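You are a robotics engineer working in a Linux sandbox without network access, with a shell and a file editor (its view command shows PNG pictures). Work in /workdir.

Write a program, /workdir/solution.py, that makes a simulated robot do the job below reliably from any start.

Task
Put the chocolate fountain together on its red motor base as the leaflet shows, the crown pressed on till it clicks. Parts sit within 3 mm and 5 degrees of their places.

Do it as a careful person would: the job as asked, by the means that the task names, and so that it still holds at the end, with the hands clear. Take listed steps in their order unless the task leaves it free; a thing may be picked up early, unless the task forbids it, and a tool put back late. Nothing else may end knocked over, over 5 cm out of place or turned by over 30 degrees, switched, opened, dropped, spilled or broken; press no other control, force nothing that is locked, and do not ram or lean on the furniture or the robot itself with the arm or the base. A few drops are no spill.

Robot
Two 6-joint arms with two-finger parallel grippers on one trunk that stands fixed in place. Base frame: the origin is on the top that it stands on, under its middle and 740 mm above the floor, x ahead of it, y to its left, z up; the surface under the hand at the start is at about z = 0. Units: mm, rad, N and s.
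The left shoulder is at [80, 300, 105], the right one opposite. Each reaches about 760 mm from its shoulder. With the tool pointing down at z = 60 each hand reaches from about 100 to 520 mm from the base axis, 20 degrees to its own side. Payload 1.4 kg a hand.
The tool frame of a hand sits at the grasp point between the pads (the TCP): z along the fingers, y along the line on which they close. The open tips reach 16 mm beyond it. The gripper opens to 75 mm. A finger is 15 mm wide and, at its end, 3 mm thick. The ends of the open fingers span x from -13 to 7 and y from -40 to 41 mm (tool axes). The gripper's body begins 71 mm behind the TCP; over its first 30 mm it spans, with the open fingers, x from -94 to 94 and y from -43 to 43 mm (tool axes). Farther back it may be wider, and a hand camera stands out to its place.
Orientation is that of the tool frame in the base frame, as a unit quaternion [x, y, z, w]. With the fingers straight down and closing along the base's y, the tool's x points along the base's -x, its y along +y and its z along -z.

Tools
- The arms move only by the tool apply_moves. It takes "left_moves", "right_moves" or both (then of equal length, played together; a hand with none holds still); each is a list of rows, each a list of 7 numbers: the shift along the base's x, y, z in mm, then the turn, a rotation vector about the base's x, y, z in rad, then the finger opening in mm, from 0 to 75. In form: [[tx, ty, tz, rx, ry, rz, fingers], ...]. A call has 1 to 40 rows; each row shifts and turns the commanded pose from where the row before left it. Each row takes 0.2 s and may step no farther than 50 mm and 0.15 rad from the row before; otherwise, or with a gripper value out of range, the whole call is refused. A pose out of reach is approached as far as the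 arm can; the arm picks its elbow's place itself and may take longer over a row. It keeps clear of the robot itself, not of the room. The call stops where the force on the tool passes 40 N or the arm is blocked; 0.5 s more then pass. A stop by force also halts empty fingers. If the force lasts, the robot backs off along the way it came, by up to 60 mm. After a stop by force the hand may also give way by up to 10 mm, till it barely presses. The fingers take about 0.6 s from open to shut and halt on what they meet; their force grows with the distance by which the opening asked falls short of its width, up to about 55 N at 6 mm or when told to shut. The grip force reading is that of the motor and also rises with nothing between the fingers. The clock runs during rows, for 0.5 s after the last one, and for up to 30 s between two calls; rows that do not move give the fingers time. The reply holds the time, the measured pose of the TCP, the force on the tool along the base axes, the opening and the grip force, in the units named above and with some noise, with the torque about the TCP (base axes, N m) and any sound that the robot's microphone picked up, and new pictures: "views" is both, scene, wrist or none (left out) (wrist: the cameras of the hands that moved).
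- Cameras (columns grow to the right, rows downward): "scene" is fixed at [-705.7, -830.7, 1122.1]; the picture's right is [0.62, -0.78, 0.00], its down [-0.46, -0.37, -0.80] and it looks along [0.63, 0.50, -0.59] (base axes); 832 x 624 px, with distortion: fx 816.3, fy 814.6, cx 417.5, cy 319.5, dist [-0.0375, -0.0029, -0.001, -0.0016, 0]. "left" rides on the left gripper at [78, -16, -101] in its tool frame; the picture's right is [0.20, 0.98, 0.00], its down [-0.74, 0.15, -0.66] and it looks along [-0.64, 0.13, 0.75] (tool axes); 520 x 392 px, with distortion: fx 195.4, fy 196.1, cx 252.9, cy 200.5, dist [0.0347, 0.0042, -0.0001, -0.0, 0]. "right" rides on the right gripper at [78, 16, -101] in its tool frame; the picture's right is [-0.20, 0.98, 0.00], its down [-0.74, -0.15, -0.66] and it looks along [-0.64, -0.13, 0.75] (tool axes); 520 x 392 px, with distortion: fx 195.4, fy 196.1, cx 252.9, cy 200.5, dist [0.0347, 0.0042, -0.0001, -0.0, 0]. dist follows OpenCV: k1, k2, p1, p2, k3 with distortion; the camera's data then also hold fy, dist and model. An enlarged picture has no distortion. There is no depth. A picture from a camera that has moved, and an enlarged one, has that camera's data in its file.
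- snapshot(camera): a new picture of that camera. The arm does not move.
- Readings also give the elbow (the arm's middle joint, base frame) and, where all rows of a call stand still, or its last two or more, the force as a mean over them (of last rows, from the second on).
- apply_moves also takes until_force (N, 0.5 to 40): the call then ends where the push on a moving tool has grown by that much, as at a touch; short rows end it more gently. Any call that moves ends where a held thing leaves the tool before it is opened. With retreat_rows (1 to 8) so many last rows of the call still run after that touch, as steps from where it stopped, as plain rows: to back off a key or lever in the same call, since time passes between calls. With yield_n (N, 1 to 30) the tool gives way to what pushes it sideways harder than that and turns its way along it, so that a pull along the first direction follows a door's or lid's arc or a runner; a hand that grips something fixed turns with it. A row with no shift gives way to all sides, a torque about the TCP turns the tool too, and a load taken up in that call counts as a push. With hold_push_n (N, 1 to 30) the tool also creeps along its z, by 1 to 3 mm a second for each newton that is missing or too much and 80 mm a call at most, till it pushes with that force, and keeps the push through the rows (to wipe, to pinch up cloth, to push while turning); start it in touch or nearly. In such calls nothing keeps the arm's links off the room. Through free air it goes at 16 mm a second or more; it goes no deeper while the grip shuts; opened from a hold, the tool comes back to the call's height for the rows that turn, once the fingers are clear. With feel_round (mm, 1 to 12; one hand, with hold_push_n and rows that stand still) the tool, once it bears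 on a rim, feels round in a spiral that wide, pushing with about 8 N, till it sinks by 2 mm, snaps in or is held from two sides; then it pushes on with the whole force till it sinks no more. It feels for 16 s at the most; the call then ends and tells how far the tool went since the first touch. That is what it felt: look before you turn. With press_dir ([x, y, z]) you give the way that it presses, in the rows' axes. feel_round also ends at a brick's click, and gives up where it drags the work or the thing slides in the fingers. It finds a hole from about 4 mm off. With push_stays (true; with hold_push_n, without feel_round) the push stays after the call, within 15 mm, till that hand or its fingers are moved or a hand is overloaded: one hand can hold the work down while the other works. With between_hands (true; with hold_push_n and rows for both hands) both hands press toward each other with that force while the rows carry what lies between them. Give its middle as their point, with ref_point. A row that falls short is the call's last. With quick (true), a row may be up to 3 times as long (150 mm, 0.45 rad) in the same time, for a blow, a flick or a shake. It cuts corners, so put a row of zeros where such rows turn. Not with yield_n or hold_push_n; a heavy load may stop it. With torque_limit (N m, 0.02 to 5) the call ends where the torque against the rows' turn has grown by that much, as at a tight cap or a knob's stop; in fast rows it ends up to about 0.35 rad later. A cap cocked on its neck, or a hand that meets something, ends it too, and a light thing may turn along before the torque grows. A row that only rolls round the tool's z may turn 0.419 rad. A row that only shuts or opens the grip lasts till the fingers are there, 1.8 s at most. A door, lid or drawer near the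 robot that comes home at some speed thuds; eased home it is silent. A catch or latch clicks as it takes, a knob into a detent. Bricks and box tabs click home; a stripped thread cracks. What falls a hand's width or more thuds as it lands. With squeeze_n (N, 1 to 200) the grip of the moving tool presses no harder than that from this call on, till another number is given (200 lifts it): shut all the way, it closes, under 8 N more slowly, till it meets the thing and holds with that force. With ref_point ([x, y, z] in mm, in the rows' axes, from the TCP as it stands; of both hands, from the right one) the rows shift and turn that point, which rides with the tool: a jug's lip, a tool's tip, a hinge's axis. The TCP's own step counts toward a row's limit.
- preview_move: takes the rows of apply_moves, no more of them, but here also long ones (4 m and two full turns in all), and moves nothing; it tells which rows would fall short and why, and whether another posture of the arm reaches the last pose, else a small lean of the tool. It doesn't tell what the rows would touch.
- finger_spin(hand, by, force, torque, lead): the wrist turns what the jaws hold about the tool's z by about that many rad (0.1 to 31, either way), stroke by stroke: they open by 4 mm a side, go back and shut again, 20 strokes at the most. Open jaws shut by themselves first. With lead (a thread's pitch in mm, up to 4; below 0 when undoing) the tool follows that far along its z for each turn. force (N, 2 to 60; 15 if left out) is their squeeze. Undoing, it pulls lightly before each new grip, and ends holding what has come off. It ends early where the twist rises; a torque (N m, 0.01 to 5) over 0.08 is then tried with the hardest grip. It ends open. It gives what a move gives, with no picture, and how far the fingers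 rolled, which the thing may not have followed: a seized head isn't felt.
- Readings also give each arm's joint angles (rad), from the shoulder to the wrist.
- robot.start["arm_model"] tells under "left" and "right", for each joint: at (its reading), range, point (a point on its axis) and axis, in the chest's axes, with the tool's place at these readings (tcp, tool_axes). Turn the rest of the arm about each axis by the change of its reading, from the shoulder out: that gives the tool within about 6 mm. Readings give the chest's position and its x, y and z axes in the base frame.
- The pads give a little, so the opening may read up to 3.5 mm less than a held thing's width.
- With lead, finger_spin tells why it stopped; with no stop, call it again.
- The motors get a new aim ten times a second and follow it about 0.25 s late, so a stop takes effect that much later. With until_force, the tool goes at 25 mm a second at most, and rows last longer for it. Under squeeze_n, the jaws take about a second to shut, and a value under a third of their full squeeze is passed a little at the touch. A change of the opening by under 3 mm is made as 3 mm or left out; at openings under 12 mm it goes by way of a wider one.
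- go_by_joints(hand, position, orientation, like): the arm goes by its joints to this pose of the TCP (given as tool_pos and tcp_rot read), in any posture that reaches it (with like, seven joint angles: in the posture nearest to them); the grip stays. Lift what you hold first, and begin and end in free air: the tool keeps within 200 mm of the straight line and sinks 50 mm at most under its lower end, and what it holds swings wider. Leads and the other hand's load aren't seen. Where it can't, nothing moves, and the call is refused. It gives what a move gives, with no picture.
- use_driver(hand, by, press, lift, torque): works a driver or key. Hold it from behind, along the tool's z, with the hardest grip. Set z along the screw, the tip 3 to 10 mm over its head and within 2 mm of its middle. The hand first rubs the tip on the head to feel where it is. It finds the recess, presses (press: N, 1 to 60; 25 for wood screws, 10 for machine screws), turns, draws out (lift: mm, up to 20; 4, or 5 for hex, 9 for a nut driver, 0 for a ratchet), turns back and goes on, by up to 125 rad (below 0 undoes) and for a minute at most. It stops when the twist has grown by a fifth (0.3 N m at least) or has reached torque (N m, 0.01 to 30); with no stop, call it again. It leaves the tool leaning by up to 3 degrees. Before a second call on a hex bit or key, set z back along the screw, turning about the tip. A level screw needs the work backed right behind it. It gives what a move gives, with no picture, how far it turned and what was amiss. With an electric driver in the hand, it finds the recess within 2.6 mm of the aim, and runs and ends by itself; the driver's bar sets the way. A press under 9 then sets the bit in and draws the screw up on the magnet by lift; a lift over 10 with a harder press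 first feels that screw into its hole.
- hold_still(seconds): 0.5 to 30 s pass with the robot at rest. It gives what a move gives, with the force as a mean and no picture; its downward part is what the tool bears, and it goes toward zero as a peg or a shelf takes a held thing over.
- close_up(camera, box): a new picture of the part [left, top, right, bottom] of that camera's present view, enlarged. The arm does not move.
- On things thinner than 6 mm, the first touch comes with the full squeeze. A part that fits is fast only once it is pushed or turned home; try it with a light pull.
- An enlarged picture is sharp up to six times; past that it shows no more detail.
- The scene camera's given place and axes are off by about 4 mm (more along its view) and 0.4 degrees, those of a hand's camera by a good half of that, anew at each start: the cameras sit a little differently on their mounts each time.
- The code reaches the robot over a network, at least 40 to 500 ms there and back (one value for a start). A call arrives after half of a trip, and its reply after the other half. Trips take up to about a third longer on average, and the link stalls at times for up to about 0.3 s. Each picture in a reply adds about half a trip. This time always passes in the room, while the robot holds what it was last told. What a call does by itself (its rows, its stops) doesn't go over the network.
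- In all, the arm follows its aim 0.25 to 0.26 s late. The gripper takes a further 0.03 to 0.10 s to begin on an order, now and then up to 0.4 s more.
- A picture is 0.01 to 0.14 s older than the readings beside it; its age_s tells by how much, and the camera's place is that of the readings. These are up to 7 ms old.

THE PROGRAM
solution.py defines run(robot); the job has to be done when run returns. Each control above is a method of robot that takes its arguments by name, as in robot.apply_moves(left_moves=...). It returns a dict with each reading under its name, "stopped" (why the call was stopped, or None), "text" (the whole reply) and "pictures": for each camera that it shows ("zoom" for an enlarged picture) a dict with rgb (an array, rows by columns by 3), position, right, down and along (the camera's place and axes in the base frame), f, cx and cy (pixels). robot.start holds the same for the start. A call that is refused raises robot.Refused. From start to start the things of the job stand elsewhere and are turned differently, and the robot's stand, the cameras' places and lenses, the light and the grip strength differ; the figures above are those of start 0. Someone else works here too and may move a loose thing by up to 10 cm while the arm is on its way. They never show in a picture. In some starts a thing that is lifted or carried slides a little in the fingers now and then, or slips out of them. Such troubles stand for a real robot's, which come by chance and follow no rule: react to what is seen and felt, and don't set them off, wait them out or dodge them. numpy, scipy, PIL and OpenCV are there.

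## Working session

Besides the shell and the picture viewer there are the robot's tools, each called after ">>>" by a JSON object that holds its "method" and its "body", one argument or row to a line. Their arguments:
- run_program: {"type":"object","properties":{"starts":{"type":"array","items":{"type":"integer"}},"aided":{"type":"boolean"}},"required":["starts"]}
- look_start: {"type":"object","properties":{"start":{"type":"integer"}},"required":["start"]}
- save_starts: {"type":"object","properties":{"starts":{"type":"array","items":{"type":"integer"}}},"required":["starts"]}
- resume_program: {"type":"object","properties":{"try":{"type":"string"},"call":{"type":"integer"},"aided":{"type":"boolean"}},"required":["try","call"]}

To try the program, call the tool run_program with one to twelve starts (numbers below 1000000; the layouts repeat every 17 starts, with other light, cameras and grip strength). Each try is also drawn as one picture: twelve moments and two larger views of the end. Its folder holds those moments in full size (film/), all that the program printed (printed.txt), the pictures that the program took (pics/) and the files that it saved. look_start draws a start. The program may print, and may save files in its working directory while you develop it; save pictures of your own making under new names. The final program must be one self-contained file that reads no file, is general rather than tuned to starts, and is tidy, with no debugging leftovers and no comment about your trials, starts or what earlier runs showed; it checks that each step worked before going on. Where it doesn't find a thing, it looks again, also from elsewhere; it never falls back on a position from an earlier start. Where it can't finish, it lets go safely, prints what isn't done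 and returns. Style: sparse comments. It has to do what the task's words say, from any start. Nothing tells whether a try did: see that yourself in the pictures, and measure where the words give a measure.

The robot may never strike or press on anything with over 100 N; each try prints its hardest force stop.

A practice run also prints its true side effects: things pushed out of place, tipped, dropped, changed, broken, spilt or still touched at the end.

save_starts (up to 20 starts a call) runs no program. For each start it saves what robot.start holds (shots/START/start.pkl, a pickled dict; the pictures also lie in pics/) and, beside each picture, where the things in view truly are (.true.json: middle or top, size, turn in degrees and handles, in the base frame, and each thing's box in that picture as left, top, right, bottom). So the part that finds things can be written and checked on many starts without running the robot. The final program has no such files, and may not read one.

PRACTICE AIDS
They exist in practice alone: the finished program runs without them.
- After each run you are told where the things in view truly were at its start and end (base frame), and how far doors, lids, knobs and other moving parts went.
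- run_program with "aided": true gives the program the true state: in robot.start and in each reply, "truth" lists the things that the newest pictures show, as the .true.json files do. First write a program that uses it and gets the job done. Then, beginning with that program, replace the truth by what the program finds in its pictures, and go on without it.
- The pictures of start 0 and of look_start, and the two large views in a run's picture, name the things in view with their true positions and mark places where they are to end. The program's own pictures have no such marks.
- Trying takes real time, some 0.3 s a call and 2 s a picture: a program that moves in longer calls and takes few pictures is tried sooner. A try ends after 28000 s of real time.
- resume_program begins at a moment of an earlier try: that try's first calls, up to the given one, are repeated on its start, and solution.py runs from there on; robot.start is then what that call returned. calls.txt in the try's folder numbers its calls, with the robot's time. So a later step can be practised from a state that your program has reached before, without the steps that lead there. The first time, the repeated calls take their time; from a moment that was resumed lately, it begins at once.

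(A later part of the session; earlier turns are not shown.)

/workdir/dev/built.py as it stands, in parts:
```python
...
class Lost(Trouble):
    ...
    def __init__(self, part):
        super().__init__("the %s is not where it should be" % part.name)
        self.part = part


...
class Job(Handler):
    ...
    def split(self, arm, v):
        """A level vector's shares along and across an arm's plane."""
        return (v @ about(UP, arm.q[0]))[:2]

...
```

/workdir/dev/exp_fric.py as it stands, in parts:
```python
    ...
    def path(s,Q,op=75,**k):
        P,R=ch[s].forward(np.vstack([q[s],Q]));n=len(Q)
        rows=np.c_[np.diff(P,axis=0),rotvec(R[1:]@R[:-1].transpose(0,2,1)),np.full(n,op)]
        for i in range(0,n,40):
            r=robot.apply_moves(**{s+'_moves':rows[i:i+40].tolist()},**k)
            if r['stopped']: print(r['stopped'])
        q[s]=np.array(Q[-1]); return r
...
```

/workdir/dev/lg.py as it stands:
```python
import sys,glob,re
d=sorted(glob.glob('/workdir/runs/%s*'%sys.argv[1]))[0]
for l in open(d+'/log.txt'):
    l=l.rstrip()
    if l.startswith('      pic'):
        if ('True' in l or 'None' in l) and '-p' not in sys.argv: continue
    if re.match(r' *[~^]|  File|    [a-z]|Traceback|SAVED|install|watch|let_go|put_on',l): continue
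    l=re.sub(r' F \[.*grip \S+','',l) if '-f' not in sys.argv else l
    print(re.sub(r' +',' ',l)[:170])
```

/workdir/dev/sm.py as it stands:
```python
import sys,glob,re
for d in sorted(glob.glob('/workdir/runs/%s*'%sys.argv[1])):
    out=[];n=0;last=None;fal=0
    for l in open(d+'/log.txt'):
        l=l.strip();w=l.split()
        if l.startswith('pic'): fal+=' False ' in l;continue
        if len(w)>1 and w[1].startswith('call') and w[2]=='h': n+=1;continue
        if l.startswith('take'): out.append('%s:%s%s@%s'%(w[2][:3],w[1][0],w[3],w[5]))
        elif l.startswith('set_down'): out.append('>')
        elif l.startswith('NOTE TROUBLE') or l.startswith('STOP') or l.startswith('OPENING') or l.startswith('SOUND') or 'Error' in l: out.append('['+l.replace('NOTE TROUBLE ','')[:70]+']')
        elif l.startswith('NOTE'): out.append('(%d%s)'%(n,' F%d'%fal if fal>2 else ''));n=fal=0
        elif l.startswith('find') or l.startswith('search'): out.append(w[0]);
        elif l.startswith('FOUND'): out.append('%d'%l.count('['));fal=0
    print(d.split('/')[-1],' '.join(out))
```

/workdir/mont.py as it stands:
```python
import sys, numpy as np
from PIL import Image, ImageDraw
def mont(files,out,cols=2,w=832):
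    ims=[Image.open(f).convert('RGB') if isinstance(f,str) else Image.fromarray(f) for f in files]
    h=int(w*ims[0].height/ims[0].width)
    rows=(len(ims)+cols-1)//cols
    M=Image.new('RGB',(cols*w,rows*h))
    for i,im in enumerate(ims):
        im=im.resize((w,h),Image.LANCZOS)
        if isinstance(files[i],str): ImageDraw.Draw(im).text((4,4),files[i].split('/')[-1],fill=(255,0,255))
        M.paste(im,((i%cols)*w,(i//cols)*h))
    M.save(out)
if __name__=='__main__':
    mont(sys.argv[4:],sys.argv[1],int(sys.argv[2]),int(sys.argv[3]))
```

>>> {"method": "run_program", "body": {
  "starts": [4,6,8,9,11,12,13,14,15,16],
  "aided": true
}}

```text
start 4: the program ran to its end; ended at 809 s after 529 calls; force stops 0; side effects: none; picture: runs/038_start4/film.png
truly, at the start (base frame, mm): fountain motor base middle [275.0, 188.0, 51.0], turned 153.0 degrees; fountain basin middle [326.0, 415.0, 19.0], turned -5.0 degrees; fountain tower middle [434.0, 88.0, 77.0], turned -167.0 degrees; large fountain tier middle [239.0, -90.0, 17.0], turned -128.0 degrees; medium fountain tier middle [281.0, -264.0, 17.0], turned -144.0 degrees; small fountain tier middle [510.0, -248.0, 17.0], turned -8.0 degrees; fountain auger middle [457.0, 321.0, 11.0], turned 0.0 degrees; fountain crown middle [396.0, -87.0, 10.0], turned 130.0 degrees; black filter foam middle [425.0, -385.0, 45.0], turned -90.0 degrees; filter grid middle [285.0, -366.0, 50.0], turned -90.0 degrees; filter grid middle [285.0, -411.0, 50.0], turned -90.0 degrees; drip stand middle [285.0, -415.0, 13.0], turned -90.0 degrees; blue filter foam middle [425.0, -475.0, 45.0], turned -90.0 degrees; filter impeller middle [285.0, -459.0, 27.0], turned -90.0 degrees; chocolate fountain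 leaflet middle [596.0, 136.0, 133.0], turned -94.0 degrees; carbon cartridge middle [425.0, -560.0, 45.0], turned -90.0 degrees
truly, at the end (base frame, mm): fountain motor base middle [275.0, 188.0, 51.0], turned 153.0 degrees; fountain basin middle [276.0, 188.0, 85.0], turned -51.0 degrees; fountain tower middle [276.0, 188.0, 146.0], turned -147.0 degrees; large fountain tier middle [276.0, 188.0, 130.0], turned -91.0 degrees; medium fountain tier middle [275.0, 188.0, 162.0], turned -105.0 degrees; small fountain tier middle [276.0, 187.0, 192.0], turned 45.0 degrees; fountain auger middle [275.0, 188.0, 168.0], turned -1.0 degrees; fountain crown middle [276.0, 188.0, 224.0], turned 149.0 degrees; filter grid middle [285.0, -411.0, 50.0], turned -90.0 degrees; filter grid middle [285.0, -366.0, 50.0], turned -90.0 degrees; filter impeller middle [285.0, -459.0, 27.0], turned -90.0 degrees; drip stand middle [285.0, -415.0, 13.0], turned -90.0 degrees; blue filter foam middle [425.0, -475.0, 45.0], turned -90.0 degrees; black filter foam middle [425.0, -385.0, 45.0], turned -90.0 degrees; carbon cartridge middle [425.0, -560.0, 45.0], turned -90.0 degrees; filter case middle [285.0, -640.0, 60.0], turned -90.0 degrees
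DONE

start 6: the program ran to its end; ended at 1002 s after 565 calls; force stops 0; side effects: none; picture: runs/038_start6/film.png
truly, at the start (base frame, mm): fountain motor base middle [320.0, 220.0, 51.0], turned -90.0 degrees; fountain basin middle [296.0, 444.0, 19.0], turned 92.0 degrees; fountain tower middle [456.0, 123.0, 77.0], turned -121.0 degrees; large fountain tier middle [106.0, 137.0, 17.0], turned 159.0 degrees; medium fountain tier middle [213.0, -97.0, 17.0], turned -169.0 degrees; small fountain tier middle [453.0, -23.0, 17.0], turned -135.0 degrees; fountain auger middle [489.0, 395.0, 11.0], turned 3.0 degrees; fountain crown middle [287.0, 15.0, 10.0], turned -1.0 degrees; black filter foam middle [425.0, -285.0, 45.0], turned -90.0 degrees; blue filter foam middle [425.0, -375.0, 45.0], turned -90.0 degrees; filter grid middle [285.0, -311.0, 50.0], turned -90.0 degrees; filter grid middle [285.0, -266.0, 50.0], turned -90.0 degrees; filter impeller middle [285.0, -359.0, 27.0], turned -90.0 degrees; drip stand middle [285.0, -315.0, 13.0], turned -90.0 degrees; carbon cartridge middle [425.0, -460.0, 45.0], turned -90.0 degrees; chocolate fountain leaflet middle [633.0, 257.0, 133.0], turned -88.0 degrees
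truly, at the end (base frame, mm): fountain motor base middle [320.0, 220.0, 51.0], turned -90.0 degrees; fountain basin middle [321.0, 220.0, 85.0], turned 52.0 degrees; fountain tower middle [320.0, 220.0, 146.0], turned -122.0 degrees; large fountain tier middle [320.0, 219.0, 130.0], turned 137.0 degrees; medium fountain tier middle [320.0, 220.0, 162.0], turned -106.0 degrees; small fountain tier middle [320.0, 220.0, 192.0], turned -105.0 degrees; fountain auger middle [320.0, 220.0, 168.0], turned -14.0 degrees; fountain crown middle [320.0, 220.0, 224.0], turned 38.0 degrees; filter case middle [285.0, -540.0, 60.0], turned -90.0 degrees; carbon cartridge middle [425.0, -460.0, 45.0], turned -90.0 degrees; blue filter foam middle [425.0, -375.0, 45.0], turned -90.0 degrees; black filter foam middle [425.0, -285.0, 45.0], turned -90.0 degrees; filter lid middle [425.0, -655.0, 28.0], turned -90.0 degrees; aquarium filter leaflet middle [631.0, -540.0, 133.0], turned -90.0 degrees
DONE

start 8: the program ran to its end; ended at 850 s after 554 calls; force stops 0; side effects: none; picture: runs/038_start8/film.png
truly, at the start (base frame, mm): fountain motor base middle [379.0, 229.0, 51.0], turned -86.0 degrees; fountain basin middle [278.0, 442.0, 19.0], turned -151.0 degrees; fountain tower middle [206.0, 162.0, 77.0], turned 111.0 degrees; large fountain tier middle [181.0, 22.0, 17.0], turned -34.0 degrees; medium fountain tier middle [129.0, -151.0, 17.0], turned 90.0 degrees; small fountain tier middle [359.0, -43.0, 17.0], turned -21.0 degrees; fountain auger middle [448.0, 413.0, 11.0], turned -6.0 degrees; fountain crown middle [390.0, -187.0, 10.0], turned 118.0 degrees; black filter foam middle [425.0, -285.0, 45.0], turned -90.0 degrees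; blue filter foam middle [425.0, -375.0, 45.0], turned -90.0 degrees; filter grid middle [285.0, -311.0, 50.0], turned -90.0 degrees; filter grid middle [285.0, -266.0, 50.0], turned -90.0 degrees; filter impeller middle [285.0, -359.0, 27.0], turned -90.0 degrees; drip stand middle [285.0, -315.0, 13.0], turned -90.0 degrees; carbon cartridge middle [425.0, -460.0, 45.0], turned -90.0 degrees; chocolate fountain leaflet middle [632.0, 166.0, 133.0], turned -89.0 degrees
truly, at the end (base frame, mm): fountain motor base middle [379.0, 229.0, 51.0], turned -86.0 degrees; fountain basin middle [379.0, 230.0, 85.0], turned 139.0 degrees; fountain tower middle [379.0, 231.0, 146.0], turned 111.0 degrees; large fountain tier middle [378.0, 231.0, 130.0], turned 6.0 degrees; medium fountain tier middle [379.0, 231.0, 162.0], turned 175.0 degrees; small fountain tier middle [379.0, 231.0, 192.0], turned 20.0 degrees; fountain auger middle [378.0, 230.0, 168.0], turned 6.0 degrees; fountain crown middle [379.0, 231.0, 224.0], turned -172.0 degrees; filter case middle [285.0, -540.0, 60.0], turned -90.0 degrees; filter impeller middle [285.0, -359.0, 27.0], turned -90.0 degrees; filter grid middle [285.0, -311.0, 50.0], turned -90.0 degrees; carbon cartridge middle [425.0, -460.0, 45.0], turned -90.0 degrees; blue filter foam middle [425.0, -375.0, 45.0], turned -90.0 degrees; filter grid middle [285.0, -266.0, 50.0], turned -90.0 degrees; drip stand middle [285.0, -315.0, 13.0], turned -90.0 degrees; black filter foam middle [425.0, -285.0, 45.0], turned -90.0 degrees
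DONE

start 9: the program ran to its end; ended at 1386 s after 928 calls; force stops 3, the hardest at 80 N; side effects: cf auger is still touched; picture: runs/038_start9/film.png
truly, at the start (base frame, mm): fountain motor base middle [289.0, 127.0, 51.0], turned 166.0 degrees; fountain basin middle [249.0, 360.0, 19.0], turned 79.0 degrees; fountain tower middle [121.0, 86.0, 77.0], turned 8.0 degrees; large fountain tier middle [140.0, -55.0, 17.0], turned 100.0 degrees; medium fountain tier middle [198.0, -225.0, 17.0], turned 111.0 degrees; small fountain tier middle [348.0, -170.0, 17.0], turned -166.0 degrees; fountain auger middle [413.0, 319.0, 11.0], turned -4.0 degrees; fountain crown middle [372.0, -308.0, 10.0], turned -169.0 degrees; black filter foam middle [375.0, -385.0, 45.0], turned -90.0 degrees; filter grid middle [235.0, -366.0, 50.0], turned -90.0 degrees; blue filter foam middle [375.0, -475.0, 45.0], turned -90.0 degrees; filter grid middle [235.0, -411.0, 50.0], turned -90.0 degrees; drip stand middle [235.0, -415.0, 13.0], turned -90.0 degrees; chocolate fountain leaflet middle [567.0, 121.0, 133.0], turned -92.0 degrees; carbon cartridge middle [375.0, -560.0, 45.0], turned -90.0 degrees; aquarium filter leaflet middle [581.0, -640.0, 133.0], turned -90.0 degrees
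truly, at the end (base frame, mm): fountain motor base middle [290.0, 115.0, 51.0], turned 168.0 degrees; fountain basin middle [290.0, 115.0, 85.0], turned 5.0 degrees; fountain tower middle [290.0, 115.0, 146.0], turned -2.0 degrees; large fountain tier middle [290.0, 115.0, 130.0], turned 156.0 degrees; medium fountain tier middle [291.0, 115.0, 162.0], turned 153.0 degrees; small fountain tier middle [290.0, 114.0, 192.0], turned -137.0 degrees; fountain auger middle [155.0, 275.0, 38.0], turned 130.0 degrees; fountain crown middle [372.0, -308.0, 10.0], turned -169.0 degrees; chocolate fountain leaflet middle [567.0, 121.0, 133.0], turned -92.0 degrees
FAILED Trouble('the left arm was stopped: stopped in row 3 (left hand): the force on the tool passed its limit at 50 N (the readings are from after the stop); the commanded pose is now the measured one')

start 11: the program ran to its end; ended at 1365 s after 886 calls; force stops 0; side effects: none; picture: runs/038_start11/film.png
truly, at the start (base frame, mm): fountain motor base middle [229.0, 237.0, 51.0], turned -37.0 degrees; fountain basin middle [157.0, 478.0, 19.0], turned -122.0 degrees; fountain tower middle [417.0, 96.0, 77.0], turned -101.0 degrees; large fountain tier middle [249.0, 49.0, 17.0], turned -93.0 degrees; medium fountain tier middle [436.0, -14.0, 17.0], turned 64.0 degrees; small fountain tier middle [561.0, -205.0, 17.0], turned 123.0 degrees; fountain auger middle [374.0, 497.0, 11.0], turned 20.0 degrees; fountain crown middle [407.0, 190.0, 10.0], turned -117.0 degrees; black filter foam middle [425.0, -285.0, 45.0], turned -90.0 degrees; blue filter foam middle [425.0, -375.0, 45.0], turned -90.0 degrees; filter grid middle [285.0, -311.0, 50.0], turned -90.0 degrees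; filter grid middle [285.0, -266.0, 50.0], turned -90.0 degrees; filter impeller middle [285.0, -359.0, 27.0], turned -90.0 degrees; drip stand middle [285.0, -315.0, 13.0], turned -90.0 degrees; carbon cartridge middle [425.0, -460.0, 45.0], turned -90.0 degrees; chocolate fountain leaflet middle [633.0, 234.0, 133.0], turned -89.0 degrees
truly, at the end (base frame, mm): fountain basin middle [228.0, 236.0, 85.0], turned 148.0 degrees; fountain tower middle [228.0, 235.0, 146.0], turned -79.0 degrees; large fountain tier middle [227.0, 236.0, 130.0], turned -82.0 degrees; medium fountain tier middle [228.0, 236.0, 162.0], turned 44.0 degrees; small fountain tier middle [228.0, 236.0, 192.0], turned 175.0 degrees; fountain auger middle [229.0, 236.0, 168.0], turned 87.0 degrees; fountain crown middle [229.0, 236.0, 233.0], turned 108.0 degrees; filter case middle [285.0, -540.0, 60.0], turned -90.0 degrees; filter impeller middle [285.0, -359.0, 27.0], turned -90.0 degrees; filter grid middle [285.0, -311.0, 50.0], turned -90.0 degrees; carbon cartridge middle [425.0, -460.0, 45.0], turned -90.0 degrees; filter grid middle [285.0, -266.0, 50.0], turned -90.0 degrees; blue filter foam middle [425.0, -375.0, 45.0], turned -90.0 degrees; drip stand middle [285.0, -315.0, 13.0], turned -90.0 degrees; black filter foam middle [425.0, -285.0, 45.0], turned -90.0 degrees; filter lid middle [425.0, -655.0, 28.0], turned -90.0 degrees
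FAILED Trouble('no hand can both take the crown and put it on')

start 12: the program ran to its end; ended at 1386 s after 1157 calls; force stops 0; side effects: none; picture: runs/038_start12/film.png
truly, at the start (base frame, mm): fountain motor base middle [320.0, 123.0, 51.0], turned 3.0 degrees; fountain basin middle [215.0, 364.0, 19.0], turned -97.0 degrees; fountain tower middle [393.0, -181.0, 77.0], turned 27.0 degrees; large fountain tier middle [157.0, 29.0, 17.0], turned -83.0 degrees; medium fountain tier middle [92.0, -132.0, 17.0], turned -128.0 degrees; small fountain tier middle [327.0, -91.0, 17.0], turned 86.0 degrees; fountain auger middle [459.0, 350.0, 11.0], turned -25.0 degrees; fountain crown middle [430.0, -42.0, 10.0], turned 27.0 degrees; black filter foam middle [425.0, -385.0, 45.0], turned -90.0 degrees; filter grid middle [285.0, -366.0, 50.0], turned -90.0 degrees; filter grid middle [285.0, -411.0, 50.0], turned -90.0 degrees; drip stand middle [285.0, -415.0, 13.0], turned -90.0 degrees; blue filter foam middle [425.0, -475.0, 45.0], turned -90.0 degrees; filter impeller middle [285.0, -459.0, 27.0], turned -90.0 degrees; chocolate fountain leaflet middle [635.0, 175.0, 133.0], turned -87.0 degrees; carbon cartridge middle [425.0, -560.0, 45.0], turned -90.0 degrees
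truly, at the end (base frame, mm): fountain motor base middle [320.0, 123.0, 51.0], turned 3.0 degrees; fountain basin middle [320.0, 124.0, 85.0], turned 162.0 degrees; fountain tower middle [320.0, 123.0, 146.0], turned 68.0 degrees; large fountain tier middle [320.0, 123.0, 130.0], turned -73.0 degrees; medium fountain tier middle [320.0, 124.0, 162.0], turned -53.0 degrees; small fountain tier middle [320.0, 124.0, 192.0], turned 96.0 degrees; fountain auger middle [320.0, 123.0, 168.0], turned -22.0 degrees; fountain crown middle [320.0, 123.0, 224.0], turned -12.0 degrees; filter grid middle [285.0, -411.0, 50.0], turned -90.0 degrees; filter grid middle [285.0, -366.0, 50.0], turned -90.0 degrees; filter impeller middle [285.0, -459.0, 27.0], turned -90.0 degrees; drip stand middle [285.0, -415.0, 13.0], turned -90.0 degrees; blue filter foam middle [425.0, -475.0, 45.0], turned -90.0 degrees; black filter foam middle [425.0, -385.0, 45.0], turned -90.0 degrees; carbon cartridge middle [425.0, -560.0, 45.0], turned -90.0 degrees; filter case middle [285.0, -640.0, 60.0], turned -90.0 degrees
DONE

start 13: the program ran to its end; ended at 693 s after 570 calls; force stops 0; side effects: none; picture: runs/038_start13/film.png
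truly, at the start (base frame, mm): fountain motor base middle [327.0, -187.0, 51.0], turned -89.0 degrees; fountain basin middle [221.0, 128.0, 19.0], turned 169.0 degrees; fountain tower middle [202.0, -37.0, 77.0], turned 54.0 degrees; large fountain tier middle [60.0, -134.0, 17.0], turned -8.0 degrees; medium fountain tier middle [219.0, -345.0, 17.0], turned -177.0 degrees; small fountain tier middle [398.0, -359.0, 17.0], turned -19.0 degrees; fountain auger middle [393.0, 111.0, 11.0], turned -4.0 degrees; fountain crown middle [291.0, -469.0, 10.0], turned -148.0 degrees; black filter foam middle [325.0, -535.0, 45.0], turned -90.0 degrees; chocolate fountain leaflet middle [533.0, -55.0, 133.0], turned -90.0 degrees; filter grid middle [185.0, -516.0, 50.0], turned -90.0 degrees; blue filter foam middle [325.0, -625.0, 45.0], turned -90.0 degrees; filter grid middle [185.0, -561.0, 50.0], turned -90.0 degrees; drip stand middle [185.0, -565.0, 13.0], turned -90.0 degrees; filter impeller middle [185.0, -609.0, 27.0], turned -90.0 degrees; carbon cartridge middle [325.0, -710.0, 45.0], turned -90.0 degrees
truly, at the end (base frame, mm): fountain motor base middle [327.0, -187.0, 51.0], turned -89.0 degrees; fountain basin middle [327.0, -188.0, 85.0], turned 129.0 degrees; fountain tower middle [327.0, -187.0, 146.0], turned 14.0 degrees; large fountain tier middle [328.0, -187.0, 130.0], turned -12.0 degrees; medium fountain tier middle [327.0, -187.0, 162.0], turned -106.0 degrees; small fountain tier middle [328.0, -187.0, 192.0], turned 1.0 degrees; fountain auger middle [327.0, -187.0, 168.0], turned -54.0 degrees; fountain crown middle [327.0, -187.0, 224.0], turned -58.0 degrees; filter grid middle [185.0, -516.0, 50.0], turned -90.0 degrees; black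 filter foam middle [325.0, -535.0, 45.0], turned -90.0 degrees; filter grid middle [185.0, -561.0, 50.0], turned -90.0 degrees; blue filter foam middle [325.0, -625.0, 45.0], turned -90.0 degrees; drip stand middle [185.0, -565.0, 13.0], turned -90.0 degrees; filter impeller middle [185.0, -609.0, 27.0], turned -90.0 degrees; carbon cartridge middle [325.0, -710.0, 45.0], turned -90.0 degrees
DONE

start 14: the program ran to its end; ended at 802 s after 547 calls; force stops 0; side effects: none; picture: runs/038_start14/film.png
truly, at the start (base frame, mm): fountain motor base middle [239.0, 235.0, 51.0], turned -157.0 degrees; fountain basin middle [196.0, 520.0, 19.0], turned -5.0 degrees; fountain tower middle [455.0, 302.0, 77.0], turned -162.0 degrees; large fountain tier middle [182.0, 18.0, 17.0], turned -27.0 degrees; medium fountain tier middle [431.0, 54.0, 17.0], turned -161.0 degrees; small fountain tier middle [384.0, -72.0, 17.0], turned -80.0 degrees; fountain auger middle [360.0, 516.0, 11.0], turned 3.0 degrees; fountain crown middle [502.0, -72.0, 10.0], turned -101.0 degrees; black filter foam middle [425.0, -285.0, 45.0], turned -90.0 degrees; blue filter foam middle [425.0, -375.0, 45.0], turned -90.0 degrees; filter grid middle [285.0, -311.0, 50.0], turned -90.0 degrees; filter grid middle [285.0, -266.0, 50.0], turned -90.0 degrees; filter impeller middle [285.0, -359.0, 27.0], turned -90.0 degrees; drip stand middle [285.0, -315.0, 13.0], turned -90.0 degrees; carbon cartridge middle [425.0, -460.0, 45.0], turned -90.0 degrees; chocolate fountain leaflet middle [625.0, 193.0, 133.0], turned -90.0 degrees
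truly, at the end (base frame, mm): fountain motor base middle [239.0, 235.0, 51.0], turned -157.0 degrees; fountain basin middle [238.0, 234.0, 85.0], turned -64.0 degrees; fountain tower middle [239.0, 234.0, 146.0], turned -133.0 degrees; large fountain tier middle [239.0, 233.0, 130.0], turned 29.0 degrees; medium fountain tier middle [239.0, 234.0, 162.0], turned -162.0 degrees; small fountain tier middle [239.0, 233.0, 192.0], turned -68.0 degrees; fountain auger middle [239.0, 235.0, 168.0], turned 84.0 degrees; fountain crown middle [239.0, 234.0, 224.0], turned -82.0 degrees; filter impeller middle [285.0, -359.0, 27.0], turned -90.0 degrees; filter grid middle [285.0, -311.0, 50.0], turned -90.0 degrees; filter case middle [285.0, -540.0, 60.0], turned -90.0 degrees; carbon cartridge middle [425.0, -460.0, 45.0], turned -90.0 degrees; blue filter foam middle [425.0, -375.0, 45.0], turned -90.0 degrees; filter grid middle [285.0, -266.0, 50.0], turned -90.0 degrees; drip stand middle [285.0, -315.0, 13.0], turned -90.0 degrees; black filter foam middle [425.0, -285.0, 45.0], turned -90.0 degrees
DONE

start 15: the program ran to its end; ended at 1108 s after 1018 calls; force stops 0; side effects: none; picture: runs/038_start15/film.png
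truly, at the start (base frame, mm): fountain motor base middle [328.0, 142.0, 51.0], turned -76.0 degrees; fountain basin middle [277.0, 362.0, 19.0], turned 103.0 degrees; fountain tower middle [442.0, 3.0, 77.0], turned -48.0 degrees; large fountain tier middle [154.0, -14.0, 17.0], turned 88.0 degrees; medium fountain tier middle [251.0, -170.0, 17.0], turned 167.0 degrees; small fountain tier middle [462.0, -131.0, 17.0], turned -113.0 degrees; fountain auger middle [482.0, 209.0, 11.0], turned -9.0 degrees; black filter foam middle [425.0, -385.0, 45.0], turned -90.0 degrees; filter grid middle [285.0, -366.0, 50.0], turned -90.0 degrees; filter grid middle [285.0, -411.0, 50.0], turned -90.0 degrees; drip stand middle [285.0, -415.0, 13.0], turned -90.0 degrees; blue filter foam middle [425.0, -475.0, 45.0], turned -90.0 degrees; filter impeller middle [285.0, -459.0, 27.0], turned -90.0 degrees; carbon cartridge middle [425.0, -560.0, 45.0], turned -90.0 degrees; chocolate fountain leaflet middle [631.0, 95.0, 133.0], turned -88.0 degrees; filter case middle [285.0, -640.0, 60.0], turned -90.0 degrees
truly, at the end (base frame, mm): fountain motor base middle [328.0, 142.0, 51.0], turned -76.0 degrees; fountain basin middle [328.0, 143.0, 85.0], turned 33.0 degrees; fountain tower middle [329.0, 142.0, 146.0], turned -27.0 degrees; large fountain tier middle [329.0, 142.0, 130.0], turned 154.0 degrees; medium fountain tier middle [329.0, 143.0, 162.0], turned -156.0 degrees; small fountain tier middle [329.0, 143.0, 192.0], turned -92.0 degrees; fountain auger middle [327.0, 143.0, 168.0], turned -13.0 degrees; fountain crown middle [329.0, 142.0, 224.0], turned -42.0 degrees; blue filter foam middle [425.0, -475.0, 45.0], turned -90.0 degrees; black filter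 foam middle [425.0, -385.0, 45.0], turned -90.0 degrees; carbon cartridge middle [425.0, -560.0, 45.0], turned -90.0 degrees; filter case middle [285.0, -640.0, 60.0], turned -90.0 degrees; filter lid middle [425.0, -755.0, 28.0], turned -90.0 degrees
DONE

start 16: the program ran to its end; ended at 605 s after 513 calls; force stops 0; side effects: none; picture: runs/038_start16/film.png
truly, at the start (base frame, mm): fountain motor base middle [231.0, -104.0, 51.0], turned 81.0 degrees; fountain basin middle [168.0, 133.0, 19.0], turned -74.0 degrees; fountain tower middle [370.0, -102.0, 77.0], turned -176.0 degrees; large fountain tier middle [196.0, -287.0, 17.0], turned -104.0 degrees; medium fountain tier middle [436.0, -472.0, 17.0], turned 149.0 degrees; small fountain tier middle [349.0, -258.0, 17.0], turned -59.0 degrees; fountain auger middle [362.0, 125.0, 11.0], turned 3.0 degrees; fountain crown middle [242.0, -422.0, 10.0], turned -1.0 degrees; chocolate fountain leaflet middle [580.0, -129.0, 133.0], turned -92.0 degrees; black filter foam middle [375.0, -635.0, 45.0], turned -90.0 degrees; filter grid middle [235.0, -616.0, 50.0], turned -90.0 degrees; filter grid middle [235.0, -661.0, 50.0], turned -90.0 degrees; drip stand middle [235.0, -665.0, 13.0], turned -90.0 degrees
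truly, at the end (base frame, mm): fountain motor base middle [231.0, -104.0, 51.0], turned 81.0 degrees; fountain basin middle [231.0, -104.0, 85.0], turned -104.0 degrees; fountain tower middle [231.0, -105.0, 146.0], turned -117.0 degrees; medium fountain tier middle [232.0, -105.0, 162.0], turned -142.0 degrees; small fountain tier middle [231.0, -104.0, 192.0], turned -50.0 degrees; fountain auger middle [230.0, -103.0, 168.0], turned -63.0 degrees; fountain crown middle [231.0, -105.0, 224.0], turned 39.0 degrees; filter grid middle [235.0, -616.0, 50.0], turned -90.0 degrees; filter grid middle [235.0, -661.0, 50.0], turned -90.0 degrees; black filter foam middle [375.0, -635.0, 45.0], turned -90.0 degrees; drip stand middle [235.0, -665.0, 13.0], turned -90.0 degrees; filter impeller middle [235.0, -709.0, 27.0], turned -90.0 degrees; blue filter foam middle [375.0, -725.0, 45.0], turned -90.0 degrees
DONE
```

```bash
cd /workdir && python dev/sm.py 038 | sed 's/stopped in row [0-9]* (\(.\)[a-z]* hand): /\1:/g; s/ is not where it should be/ lost/g; s/the commanded.*\]/]/' | cut -c1-1300
```

```text
038_start11 find 8 bas:l20@22 (7) tow:r50@77 (11) lar:l44@146 (11) med:l42@212 [STOP 232 l:the held thing left the tool; ] [SOUND 232 thud] [OPENING 232 43.5 28.8] [the medium slipped in the fingers call 232] search (1) find med:l42@244 (8) sma:r35@303 [the small lost call 308] search (1) find sma:r35@321 > sma:l42@347 (4) aug:l90@392 > aug:r90@422 (9) [the auger lost call 476] search (1) cro:l42@488 [STOP 501 l:the held thing left the tool; ] [SOUND 501 thud] [OPENING 501 39.2 0.0] [the crown slipped in the fingers call 501] search (1) find cro:l6@526 > cro:l42@558 [the crown would not go on call 872] (103) search (0) [no hand can both take the crown and put it on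 call 886] [no hand can both take the crown and put it on call 886] [no hand can both take the crown and put it on call 886]
038_start12 find 8 bas:l20@22 (9) tow:r42@84 (6) lar:l48@139 (13) med:l42@213 (8) sma:l42@269 (18) aug:l90@358 [the auger would not go on call 660] (101) > aug:l80@685 [the auger would not go on call 997] (103) > aug:l90@1022 (9) cro:l42@1092 [SOUND 1147 snap] (13)
038_start13 find 8 bas:r30@22 (6) tow:r42@75 (13) lar:l20@150 > [STOP 164 l:the held thing left the tool; ] [OPENING 164 49.1 0.0] [the large slipped in the fingers call 164] search (1) find lar:r48@177 (10) med:r6@243 > med:r42@273 (8) sma:r42@328 (7) aug:l90@380 (25) cro:r48@500 [SOUND 559 snap] (16)
038_start14 find 8 bas:l20@22 (9) tow:l42@92 (9) lar:l44@155 (11) med:l42@217 (8) sma:l42@272 [STOP 287 l:the held thing left the tool; ] [SOUND 287 thud] [OPENING 287 38.6 17.8] [the small slipped in the fingers call 287] search (1) find sma:l42@305 (7) aug:l-70@368 > aug:r90@397 (10 F4) cro:l42@474 [SOUND 536 snap] (15)
038_start15 find 8 bas:l30@22 (6) tow:r42@73 (31) lar:l48@204 (14 F3) med:l42@278 (9 F3) sma:l42@334 (10 F3) aug:l-90@403 > aug:l80@433 [the auger would not go on call 741] (107) > aug:l90@762 (27) cro:l42@887 [the crown lost call 892] search (1) find cro:l48@914 [SOUND 1007 snap] (23)
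038_start16 find 8 bas:r30@22 (6) tow:r42@73 (9 F9) lar:r6@132 > lar:l48@162 (11 F3) med:r42@228 (8) sma:r42@287 (5) aug:l90@331 (24) cro:r42@449 [SOUND 503 snap] (14)
038_start4 find 8 bas:l30@22 (6) tow:r50@73 (15) lar:l48@148 (12) med:l48@218 (10) sma:r54@289 (12) aug:l80@359 (10) cro:l42@437 [SOUND 519 snap] (21)
038_start6 find 8 bas:l30@22 (7) tow:r58@77 (13) lar:r35@151 > [STOP 168 r:the held thing left the tool; ] [OPENING 168 48.5 33.6] [the large slipped in the fingers call 168] search (1) find lar:l44@180 [the large lost call 185] search (0) find lar:r20@193 > lar:l44@222 (10) med:l42@288 (9) sma:l42@349 (6) aug:l80@400 (18) cro:l42@498 [SOUND 555 snap] (14)
038_start8 find 8 bas:l30@22 (5) tow:r58@69 (10) lar:l48@137 (12) med:l42@207 (12) sma:l42@277 (15) aug:l-90@358 > aug:l80@390 (8) cro:l42@456 [SOUND 543 snap] (23)
038_start9 find 8 bas:l30@22 (7) tow:r42@79 (12) search (1) find lar:l48@161 (10) med:l42@232 (9) sma:l42@286 (7) aug:l90@340 > aug:l90@369 [the auger would not go on call 671] (101 F4) > aug:l90@693 [STOP 888 l:the arm was blocked; the comman] [the left arm was stopped: l:the arm was bl] (54) > [STOP 909 l:the force on the tool passed it] [the left arm was stopped: l:the force on t] search (0 F9) find [STOP 920 l:the force on the tool passed it] [the left arm was stopped: l:the force on t] search (0) find [STOP 928 l:the force on the tool passed it] [the left arm was stopped: l:the force on t]
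```

```bash
cd /workdir && python dev/lg.py 038_start12 | awk '/take left auger 90 call 358/,/recover/' | cut -c1-110 | head -30; echo; python dev/lg.py 038_start15 | awk '/take left auger 80/,/recover/' | cut -c1-110 | head -16; echo; python dev/lg.py 038_start9 | awk '/take left auger 90 call 369/,/recover/' | cut -c1-110 | head -16
```

```text
take left auger 90 call 358 t755
 pic235 call374 right auger False 0.42 n118 s2 [ 0.9 2.8 -1.6] | 0.41 n116 s2 [ 1.1 3.7 -1.7] | 0.53 n114 s3 [
 pic238 call377 right auger False 0.40 n122 s2 [ 1.1 3.1 -1.1] | 0.44 n122 s2 [ 1.8 4.1 -1.3] | 0.48 n116 s2 [
 auger call383 h 164.7 err [-3. -1.6] lean 0.5 -> 154.0 [233.0, 394.0] 0
 auger call387 h 154.0 err [-0.6 -0. ] lean 0.2 -> 154.0 [224.0, 384.0] 1
 auger call388 h 153.5 err [ 1.5 -0.6] lean 1.3 -> -154.0 [223.0, 383.0] 1
 auger call392 h 154.2 err [ 0.1 -1.1] lean 0.2 -> 154.0 [224.0, 384.0] 1
 auger call396 h 156.3 err [-1.8 1.2] lean 0.3 -> 154.0 [226.0, 386.0] 1
 auger call400 h 155.3 err [-1.1 -1.7] lean 0.2 -> 154.0 [226.0, 386.0] 0
 auger call404 h 153.2 err [-1.5 2. ] lean 0.6 -> 154.0 [223.0, 384.0] 1
 auger call408 h 157.7 err [-0.6 0.2] lean 0.4 -> 154.0 [227.0, 388.0] 0
 auger call409 h 153.0 err [ 2. -0.2] lean 1.6 -> -154.0 [223.0, 383.0] 1
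 auger call413 h 153.9 err [ 0.2 -0.3] lean 0.2 -> 154.0 [224.0, 384.0] 1
 auger call414 h 153.3 err [ 1.6 -0.7] lean 1.2 -> -154.0 [223.0, 383.0] 1
 auger call418 h 157.8 err [-1.5 -1.7] lean 0.4 -> 154.0 [227.0, 387.0] 1
 auger call422 h 157.4 err [-0.2 0.2] lean 0.5 -> 154.0 [227.0, 387.0] 0
 auger call423 h 153.5 err [0.6 0.3] lean 1.2 -> -154.0 [223.0, 383.0] 1
 auger call427 h 154.2 err [-1.5 -0.1] lean 0.7 -> 154.0 [224.0, 385.0] 1
 auger call431 h 157.8 err [-1.1 -0.6] lean 0.7 -> 154.0 [228.0, 388.0] 0
 auger call432 h 153.1 err [ 1.7 -0.9] lean 1.3 -> -154.0 [223.0, 383.0] 1
 auger call436 h 154.3 err [ 0.8 -1.7] lean 0.5 -> 154.0 [225.0, 385.0] 0
 auger call440 h 157.0 err [0.1 1.7] lean 0.5 -> 154.0 [227.0, 387.0] 0
 auger call444 h 156.2 err [-1.4 -1.3] lean 0.6 -> 154.0 [226.0, 387.0] 1
 auger call445 h 152.9 err [ 0.3 -1.3] lean 1.1 -> -154.0 [223.0, 383.0] 1
 auger call449 h 156.1 err [0.7 0.1] lean 0.6 -> 154.0 [226.0, 386.0] 1
 auger call450 h 153.1 err [2.2 1.7] lean 1.0 -> -154.0 [223.0, 383.0] 0
 auger call454 h 156.9 err [-1.6 3.5] lean 0.7 -> 154.0 [226.0, 387.0] 1
 auger call458 h 156.2 err [-0.6 1.7] lean 0.7 -> 154.0 [226.0, 386.0] 1
 auger call462 h 156.1 err [-1.1 0.8] lean 0.8 -> 154.0 [226.0, 386.0] 1
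 auger call463 h 153.5 err [-1. -0.6] lean 1.1 -> -154.0 [223.0, 383.0] 0

take left auger 80 call 433 t789
 auger call458 h 164.7 err [-0.7 1. ] lean 0.4 -> 154.0 [234.0, 395.0] 1
 auger call462 h 154.6 err [-1.5 2.5] lean 0.5 -> 154.0 [225.0, 385.0] 1
 auger call466 h 153.4 err [-0.3 0.1] lean 0.7 -> 154.0 [223.0, 383.0] 1
 auger call467 h 153.0 err [0.6 0. ] lean 1.0 -> -154.0 [223.0, 383.0] 1
 auger call471 h 153.5 err [0.6 0.2] lean 0.5 -> 154.0 [223.0, 383.0] 1
 auger call475 h 157.9 err [-2.7 -0.1] lean 0.7 -> 154.0 [227.0, 387.0] 1
 auger call479 h 158.9 err [ 1.4 -0.3] lean 0.6 -> 154.0 [228.0, 388.0] 1
 auger call483 h 157.8 err [-2. 0.3] lean 0.5 -> 154.0 [227.0, 387.0] 1
 auger call484 h 153.4 err [-1. -0.5] lean 1.3 -> -154.0 [223.0, 384.0] 2
 auger call488 h 154.9 err [-0.8 -0.4] lean 0.6 -> 154.0 [225.0, 385.0] 1
 auger call489 h 153.0 err [-0.7 -0.2] lean 0.9 -> -154.0 [223.0, 384.0] 1
 auger call493 h 154.3 err [ 1. -0.8] lean 0.4 -> 154.0 [224.0, 385.0] 1
 auger call494 h 152.9 err [ 1.7 -0.8] lean 1.1 -> -154.0 [223.0, 383.0] 1
 auger call498 h 154.2 err [ 0.3 -0.7] lean 0.3 -> 154.0 [224.0, 385.0] 1
 auger call499 h 152.9 err [ 1.3 -0.9] lean 1.4 -> -154.0 [223.0, 384.0] 2

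take left auger 90 call 369 t839
 pic234 call385 right auger False 0.37 n118 s5 [-0.5 3.8 -4.1] | 0.40 n117 s3 [-0.1 4.9 -4.2] | 0.50 n114 s3 [
 pic236 call387 scene auger False 0.36 n38 s1 [ 0.4 0.2 -1.9] | 0.31 n40 s1 [-0.4 0.6 -1. ] | 0.44 n36 s1 [ 1.
 pic237 call388 right auger False 0.39 n124 s4 [-0.2 3.6 -4. ] | 0.42 n122 s4 [ 0.8 5.7 -4.3] | 0.49 n116 s3 [
 pic239 call390 scene auger False 0.38 n37 s2 [-0.4 0.5 -1.8] | 0.74 n19 s1 [-2.2 2.9 -2.9]
 auger call394 h 160.5 err [-4.6 0.2] lean 0.6 -> 154.0 [229.0, 389.0] 0
 auger call398 h 156.3 err [-2.1 1.1] lean 0.5 -> 154.0 [225.0, 386.0] 1
 auger call402 h 154.3 err [-1. 0.7] lean 1.1 -> 154.0 [225.0, 386.0] 1
 auger call403 h 153.1 err [-0.8 0.6] lean 1.2 -> -154.0 [222.0, 384.0] 2
 auger call407 h 154.4 err [1.2 0.6] lean 0.7 -> 154.0 [224.0, 384.0] 1
 auger call408 h 154.2 err [2.5 0.1] lean 1.3 -> -154.0 [223.0, 384.0] 2
 auger call412 h 154.7 err [ 0.3 -0.1] lean 0.9 -> 154.0 [224.0, 385.0] 1
 auger call413 h 154.7 err [ 1. -0.2] lean 1.5 -> -154.0 [223.0, 384.0] 2
 auger call417 h 154.6 err [-1.3 0.1] lean 1.0 -> 154.0 [225.0, 386.0] 1
 auger call418 h 154.5 err [-1.6 -0.7] lean 1.4 -> -154.0 [223.0, 384.0] 2
 auger call422 h 157.3 err [-1.5 -0.1] lean 1.0 -> 154.0 [227.0, 387.0] 1
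```

```bash
cd /workdir && python dev/lg.py 038_start12 -p | awk '/call408 h/,/call422 h/' | cut -c1-130 | head -40; python - <<'EOF'
import sys,re
sys.path.insert(0,'/workdir')
from mont import mont
def ids(run,calls):
    out=[]
    for l in open('runs/%s/log.txt'%run):
        m=re.match(r' +pic(\d+) call(\d+) ',l)
        if m and int(m[2]) in calls and int(m[1]) not in out: out.append(int(m[1]))
    return ['runs/%s/v/%03d.jpg'%(run,i) for i in out]
mont(ids('038_start12',(420,421,422))+ids('038_start15',(481,482,483)),'pics/a.png',3,520)
EOF
```

```text
 auger call408 h 157.7 err [-0.6 0.2] lean 0.4 -> 154.0 [227.0, 388.0] 0
 auger call409 h 153.0 err [ 2. -0.2] lean 1.6 -> -154.0 [223.0, 383.0] 1
 pic262 call411 right tower True 0.65 n169 s2 [-0.3 -0.5 0.2]
 pic262 call411 right auger True 0.75 n58 s0 [0.7 1.2 0.4]
 pic263 call412 left base* None 0.00 n0 s0 [0. 0. 0.]
 pic263 call412 left tower None 0.00 n0 s0 [0. 0. 0.]
 pic263 call412 left auger None 0.78 n28 s0 [ 0.1 -0.4 -0.1]
 pic264 call413 scene base* True 0.82 n853 s1 [-1. -1.1 2.3]
 pic264 call413 scene tower None 0.00 n0 s0 [0. 0. 0.]
 pic264 call413 scene auger None 0.69 n18 s1 [ 0.3 -0.4 -0.2]
 auger call413 h 153.9 err [ 0.2 -0.3] lean 0.2 -> 154.0 [224.0, 384.0] 1
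 auger call414 h 153.3 err [ 1.6 -0.7] lean 1.2 -> -154.0 [223.0, 383.0] 1
 pic265 call416 right tower True 0.63 n83 s0 [-0. -0.2 0.1]
 pic265 call416 right auger True 0.57 n42 s1 [0.8 1.8 0.6]
 pic266 call417 left base* None 0.00 n0 s0 [0. 0. 0.]
 pic266 call417 left tower None 0.00 n0 s0 [0. 0. 0.]
 pic266 call417 left auger None 0.78 n28 s1 [ 0.2 -0.5 -0.1]
 pic267 call418 scene base* True 0.83 n851 s1 [-0.8 -0.8 1.9]
 pic267 call418 scene tower None 0.00 n0 s0 [0. 0. 0.]
 pic267 call418 scene auger None 0.67 n22 s2 [-0.2 -1. 0.4]
 auger call418 h 157.8 err [-1.5 -1.7] lean 0.4 -> 154.0 [227.0, 387.0] 1
 pic268 call420 right tower True 0.67 n174 s3 [-0.3 -0.6 0.3]
 pic268 call420 right auger True 0.81 n56 s0 [0.5 1.1 0.1]
 pic269 call421 left base* None 0.00 n0 s0 [0. 0. 0.]
 pic269 call421 left tower None 0.00 n0 s0 [0. 0. 0.]
 pic269 call421 left auger None 0.78 n28 s1 [ 0.1 -0.5 -0.1]
 pic270 call422 scene base* True 0.82 n849 s1 [-1. -1. 2.2]
 pic270 call422 scene tower None 0.00 n0 s0 [0. 0. 0.]
 pic270 call422 scene auger None 0.73 n22 s1 [ 0.4 -0.4 -0.4]
 auger call422 h 157.4 err [-0.2 0.2] lean 0.5 -> 154.0 [227.0, 387.0] 0
```

View /workdir/pics/a.png

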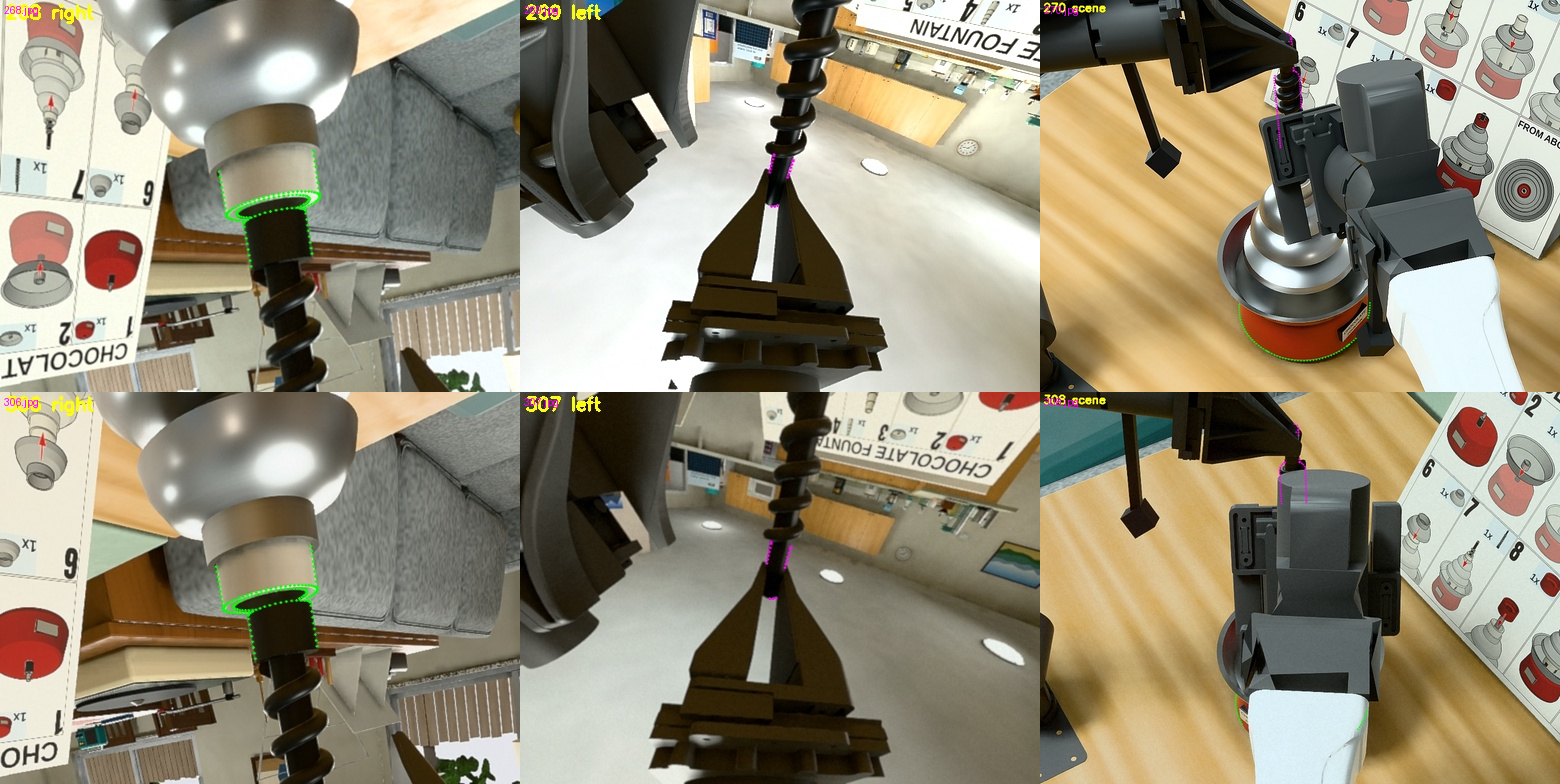

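```bash
cd /workdir && python dev/lg.py 038_start11 | awk '/take left crown 42 call 558/,/recover/' | cut -c1-100 | awk 'NR<22 || NR>95'; cat > dev/at.py <<'EOF'
import sys,re,glob
sys.path.insert(0,'/workdir')
from mont import mont
out=[]
for spec in sys.argv[1:]:
    run,a,b=spec.split(':');d=sorted(glob.glob('/workdir/runs/%s'%run))[0]
    for l in open(d+'/log.txt'):
        m=re.match(r' +pic(\d+) call(\d+) ',l)
        if m and int(a)<=int(m[2])<=int(b):
            f='%s/v/%03d.jpg'%(d,int(m[1]))
            if f not in out: out.append(f)
mont(out,'/workdir/pics/a.png',3,520)
EOF
python dev/at.py 038_start11:640:646
```

```text
take left crown 42 call 558 t1215
 crown call584 h 189.6 err [0.4 0.2] lean 0.2 -> 169.4 [258.0, 279.0] 180
 crown call588 h 171.5 err [-0.9 0.3] lean 0.2 -> 169.4 [240.0, 261.0] 180
 crown call589 h 163.1 err [-0.7 0.4] lean 0.3 -> -169.4 [232.0, 252.0] 180
 crown call595 h 163.1 err [-1.2 0.4] lean 0.2 -> 154.0 [232.0, 252.0] 180
 crown call599 h 156.0 err [-0.3 0.7] lean 0.3 -> 154.0 [225.0, 246.0] 179
 crown call603 h 156.5 err [-0.8 0.4] lean 0.2 -> 154.0 [225.0, 246.0] 180
 crown call607 h 156.1 err [-1. -0.3] lean 0.7 -> 154.0 [225.0, 246.0] 180
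 crown call608 h 153.6 err [ 2.9 -0.4] lean 1.9 -> -154.0 [223.0, 244.0] 179
 crown call612 h 156.0 err [ 0.5 -0.7] lean 1.3 -> 154.0 [225.0, 245.0] 179
 crown call616 h 157.6 err [ 0.6 -0.2] lean 0.7 -> 154.0 [226.0, 246.0] 180
 crown call620 h 156.8 err [-1.3 0.2] lean 0.3 -> 154.0 [226.0, 246.0] 180
 crown call621 h 153.7 err [ 1.6 -0.7] lean 1.8 -> -154.0 [223.0, 244.0] 178
 crown call625 h 158.1 err [-0.3 -1.5] lean 0.9 -> 154.0 [227.0, 247.0] 180
 crown call629 h 157.3 err [0.3 0. ] lean 0.6 -> 154.0 [226.0, 247.0] 180
 crown call630 h 154.0 err [2.4 0. ] lean 2.0 -> -154.0 [223.0, 244.0] 179
 crown call634 h 155.4 err [-1.5 -0.5] lean 0.7 -> 154.0 [224.0, 245.0] 179
 crown call638 h 156.8 err [-1.3 -0.1] lean 0.6 -> 154.0 [225.0, 246.0] 179
 crown call639 h 153.6 err [-0. -0.2] lean 1.8 -> -154.0 [222.0, 244.0] 178
 crown call643 h 157.3 err [-1.4 0.4] lean 0.5 -> 154.0 [226.0, 247.0] 180
 crown call647 h 157.0 err [-1.4 0.6] lean 0.5 -> 154.0 [226.0, 246.0] 180
 crown call851 h 154.6 err [ 0.7 -0.6] lean 2.0 -> -154.0 [223.0, 245.0] 178
 crown call855 h 156.3 err [ 0.3 -0.4] lean 0.4 -> 154.0 [225.0, 245.0] 180
 crown call856 h 154.5 err [ 3.1 -0.1] lean 1.9 -> -154.0 [223.0, 244.0] 179
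 crown call860 h 156.8 err [-2. 0.4] lean 0.3 -> 154.0 [225.0, 245.0] 180
 crown call861 h 154.8 err [ 1.7 -0.3] lean 2.0 -> -154.0 [223.0, 245.0] 178
 crown call865 h 156.1 err [-0.7 -0.1] lean 0.1 -> 154.0 [225.0, 245.0] 180
 crown call866 h 154.4 err [2.4 0.3] lean 1.9 -> -154.0 [223.0, 244.0] 178
 crown call870 h 156.6 err [-1.2 0.6] lean 0.3 -> 154.0 [225.0, 245.0] 180
 crown call871 h 154.7 err [2.7 1. ] lean 1.8 -> -154.0 [223.0, 244.0] 179
NOTE TROUBLE the crown would not go on call 872
recover call 872 t2035
```

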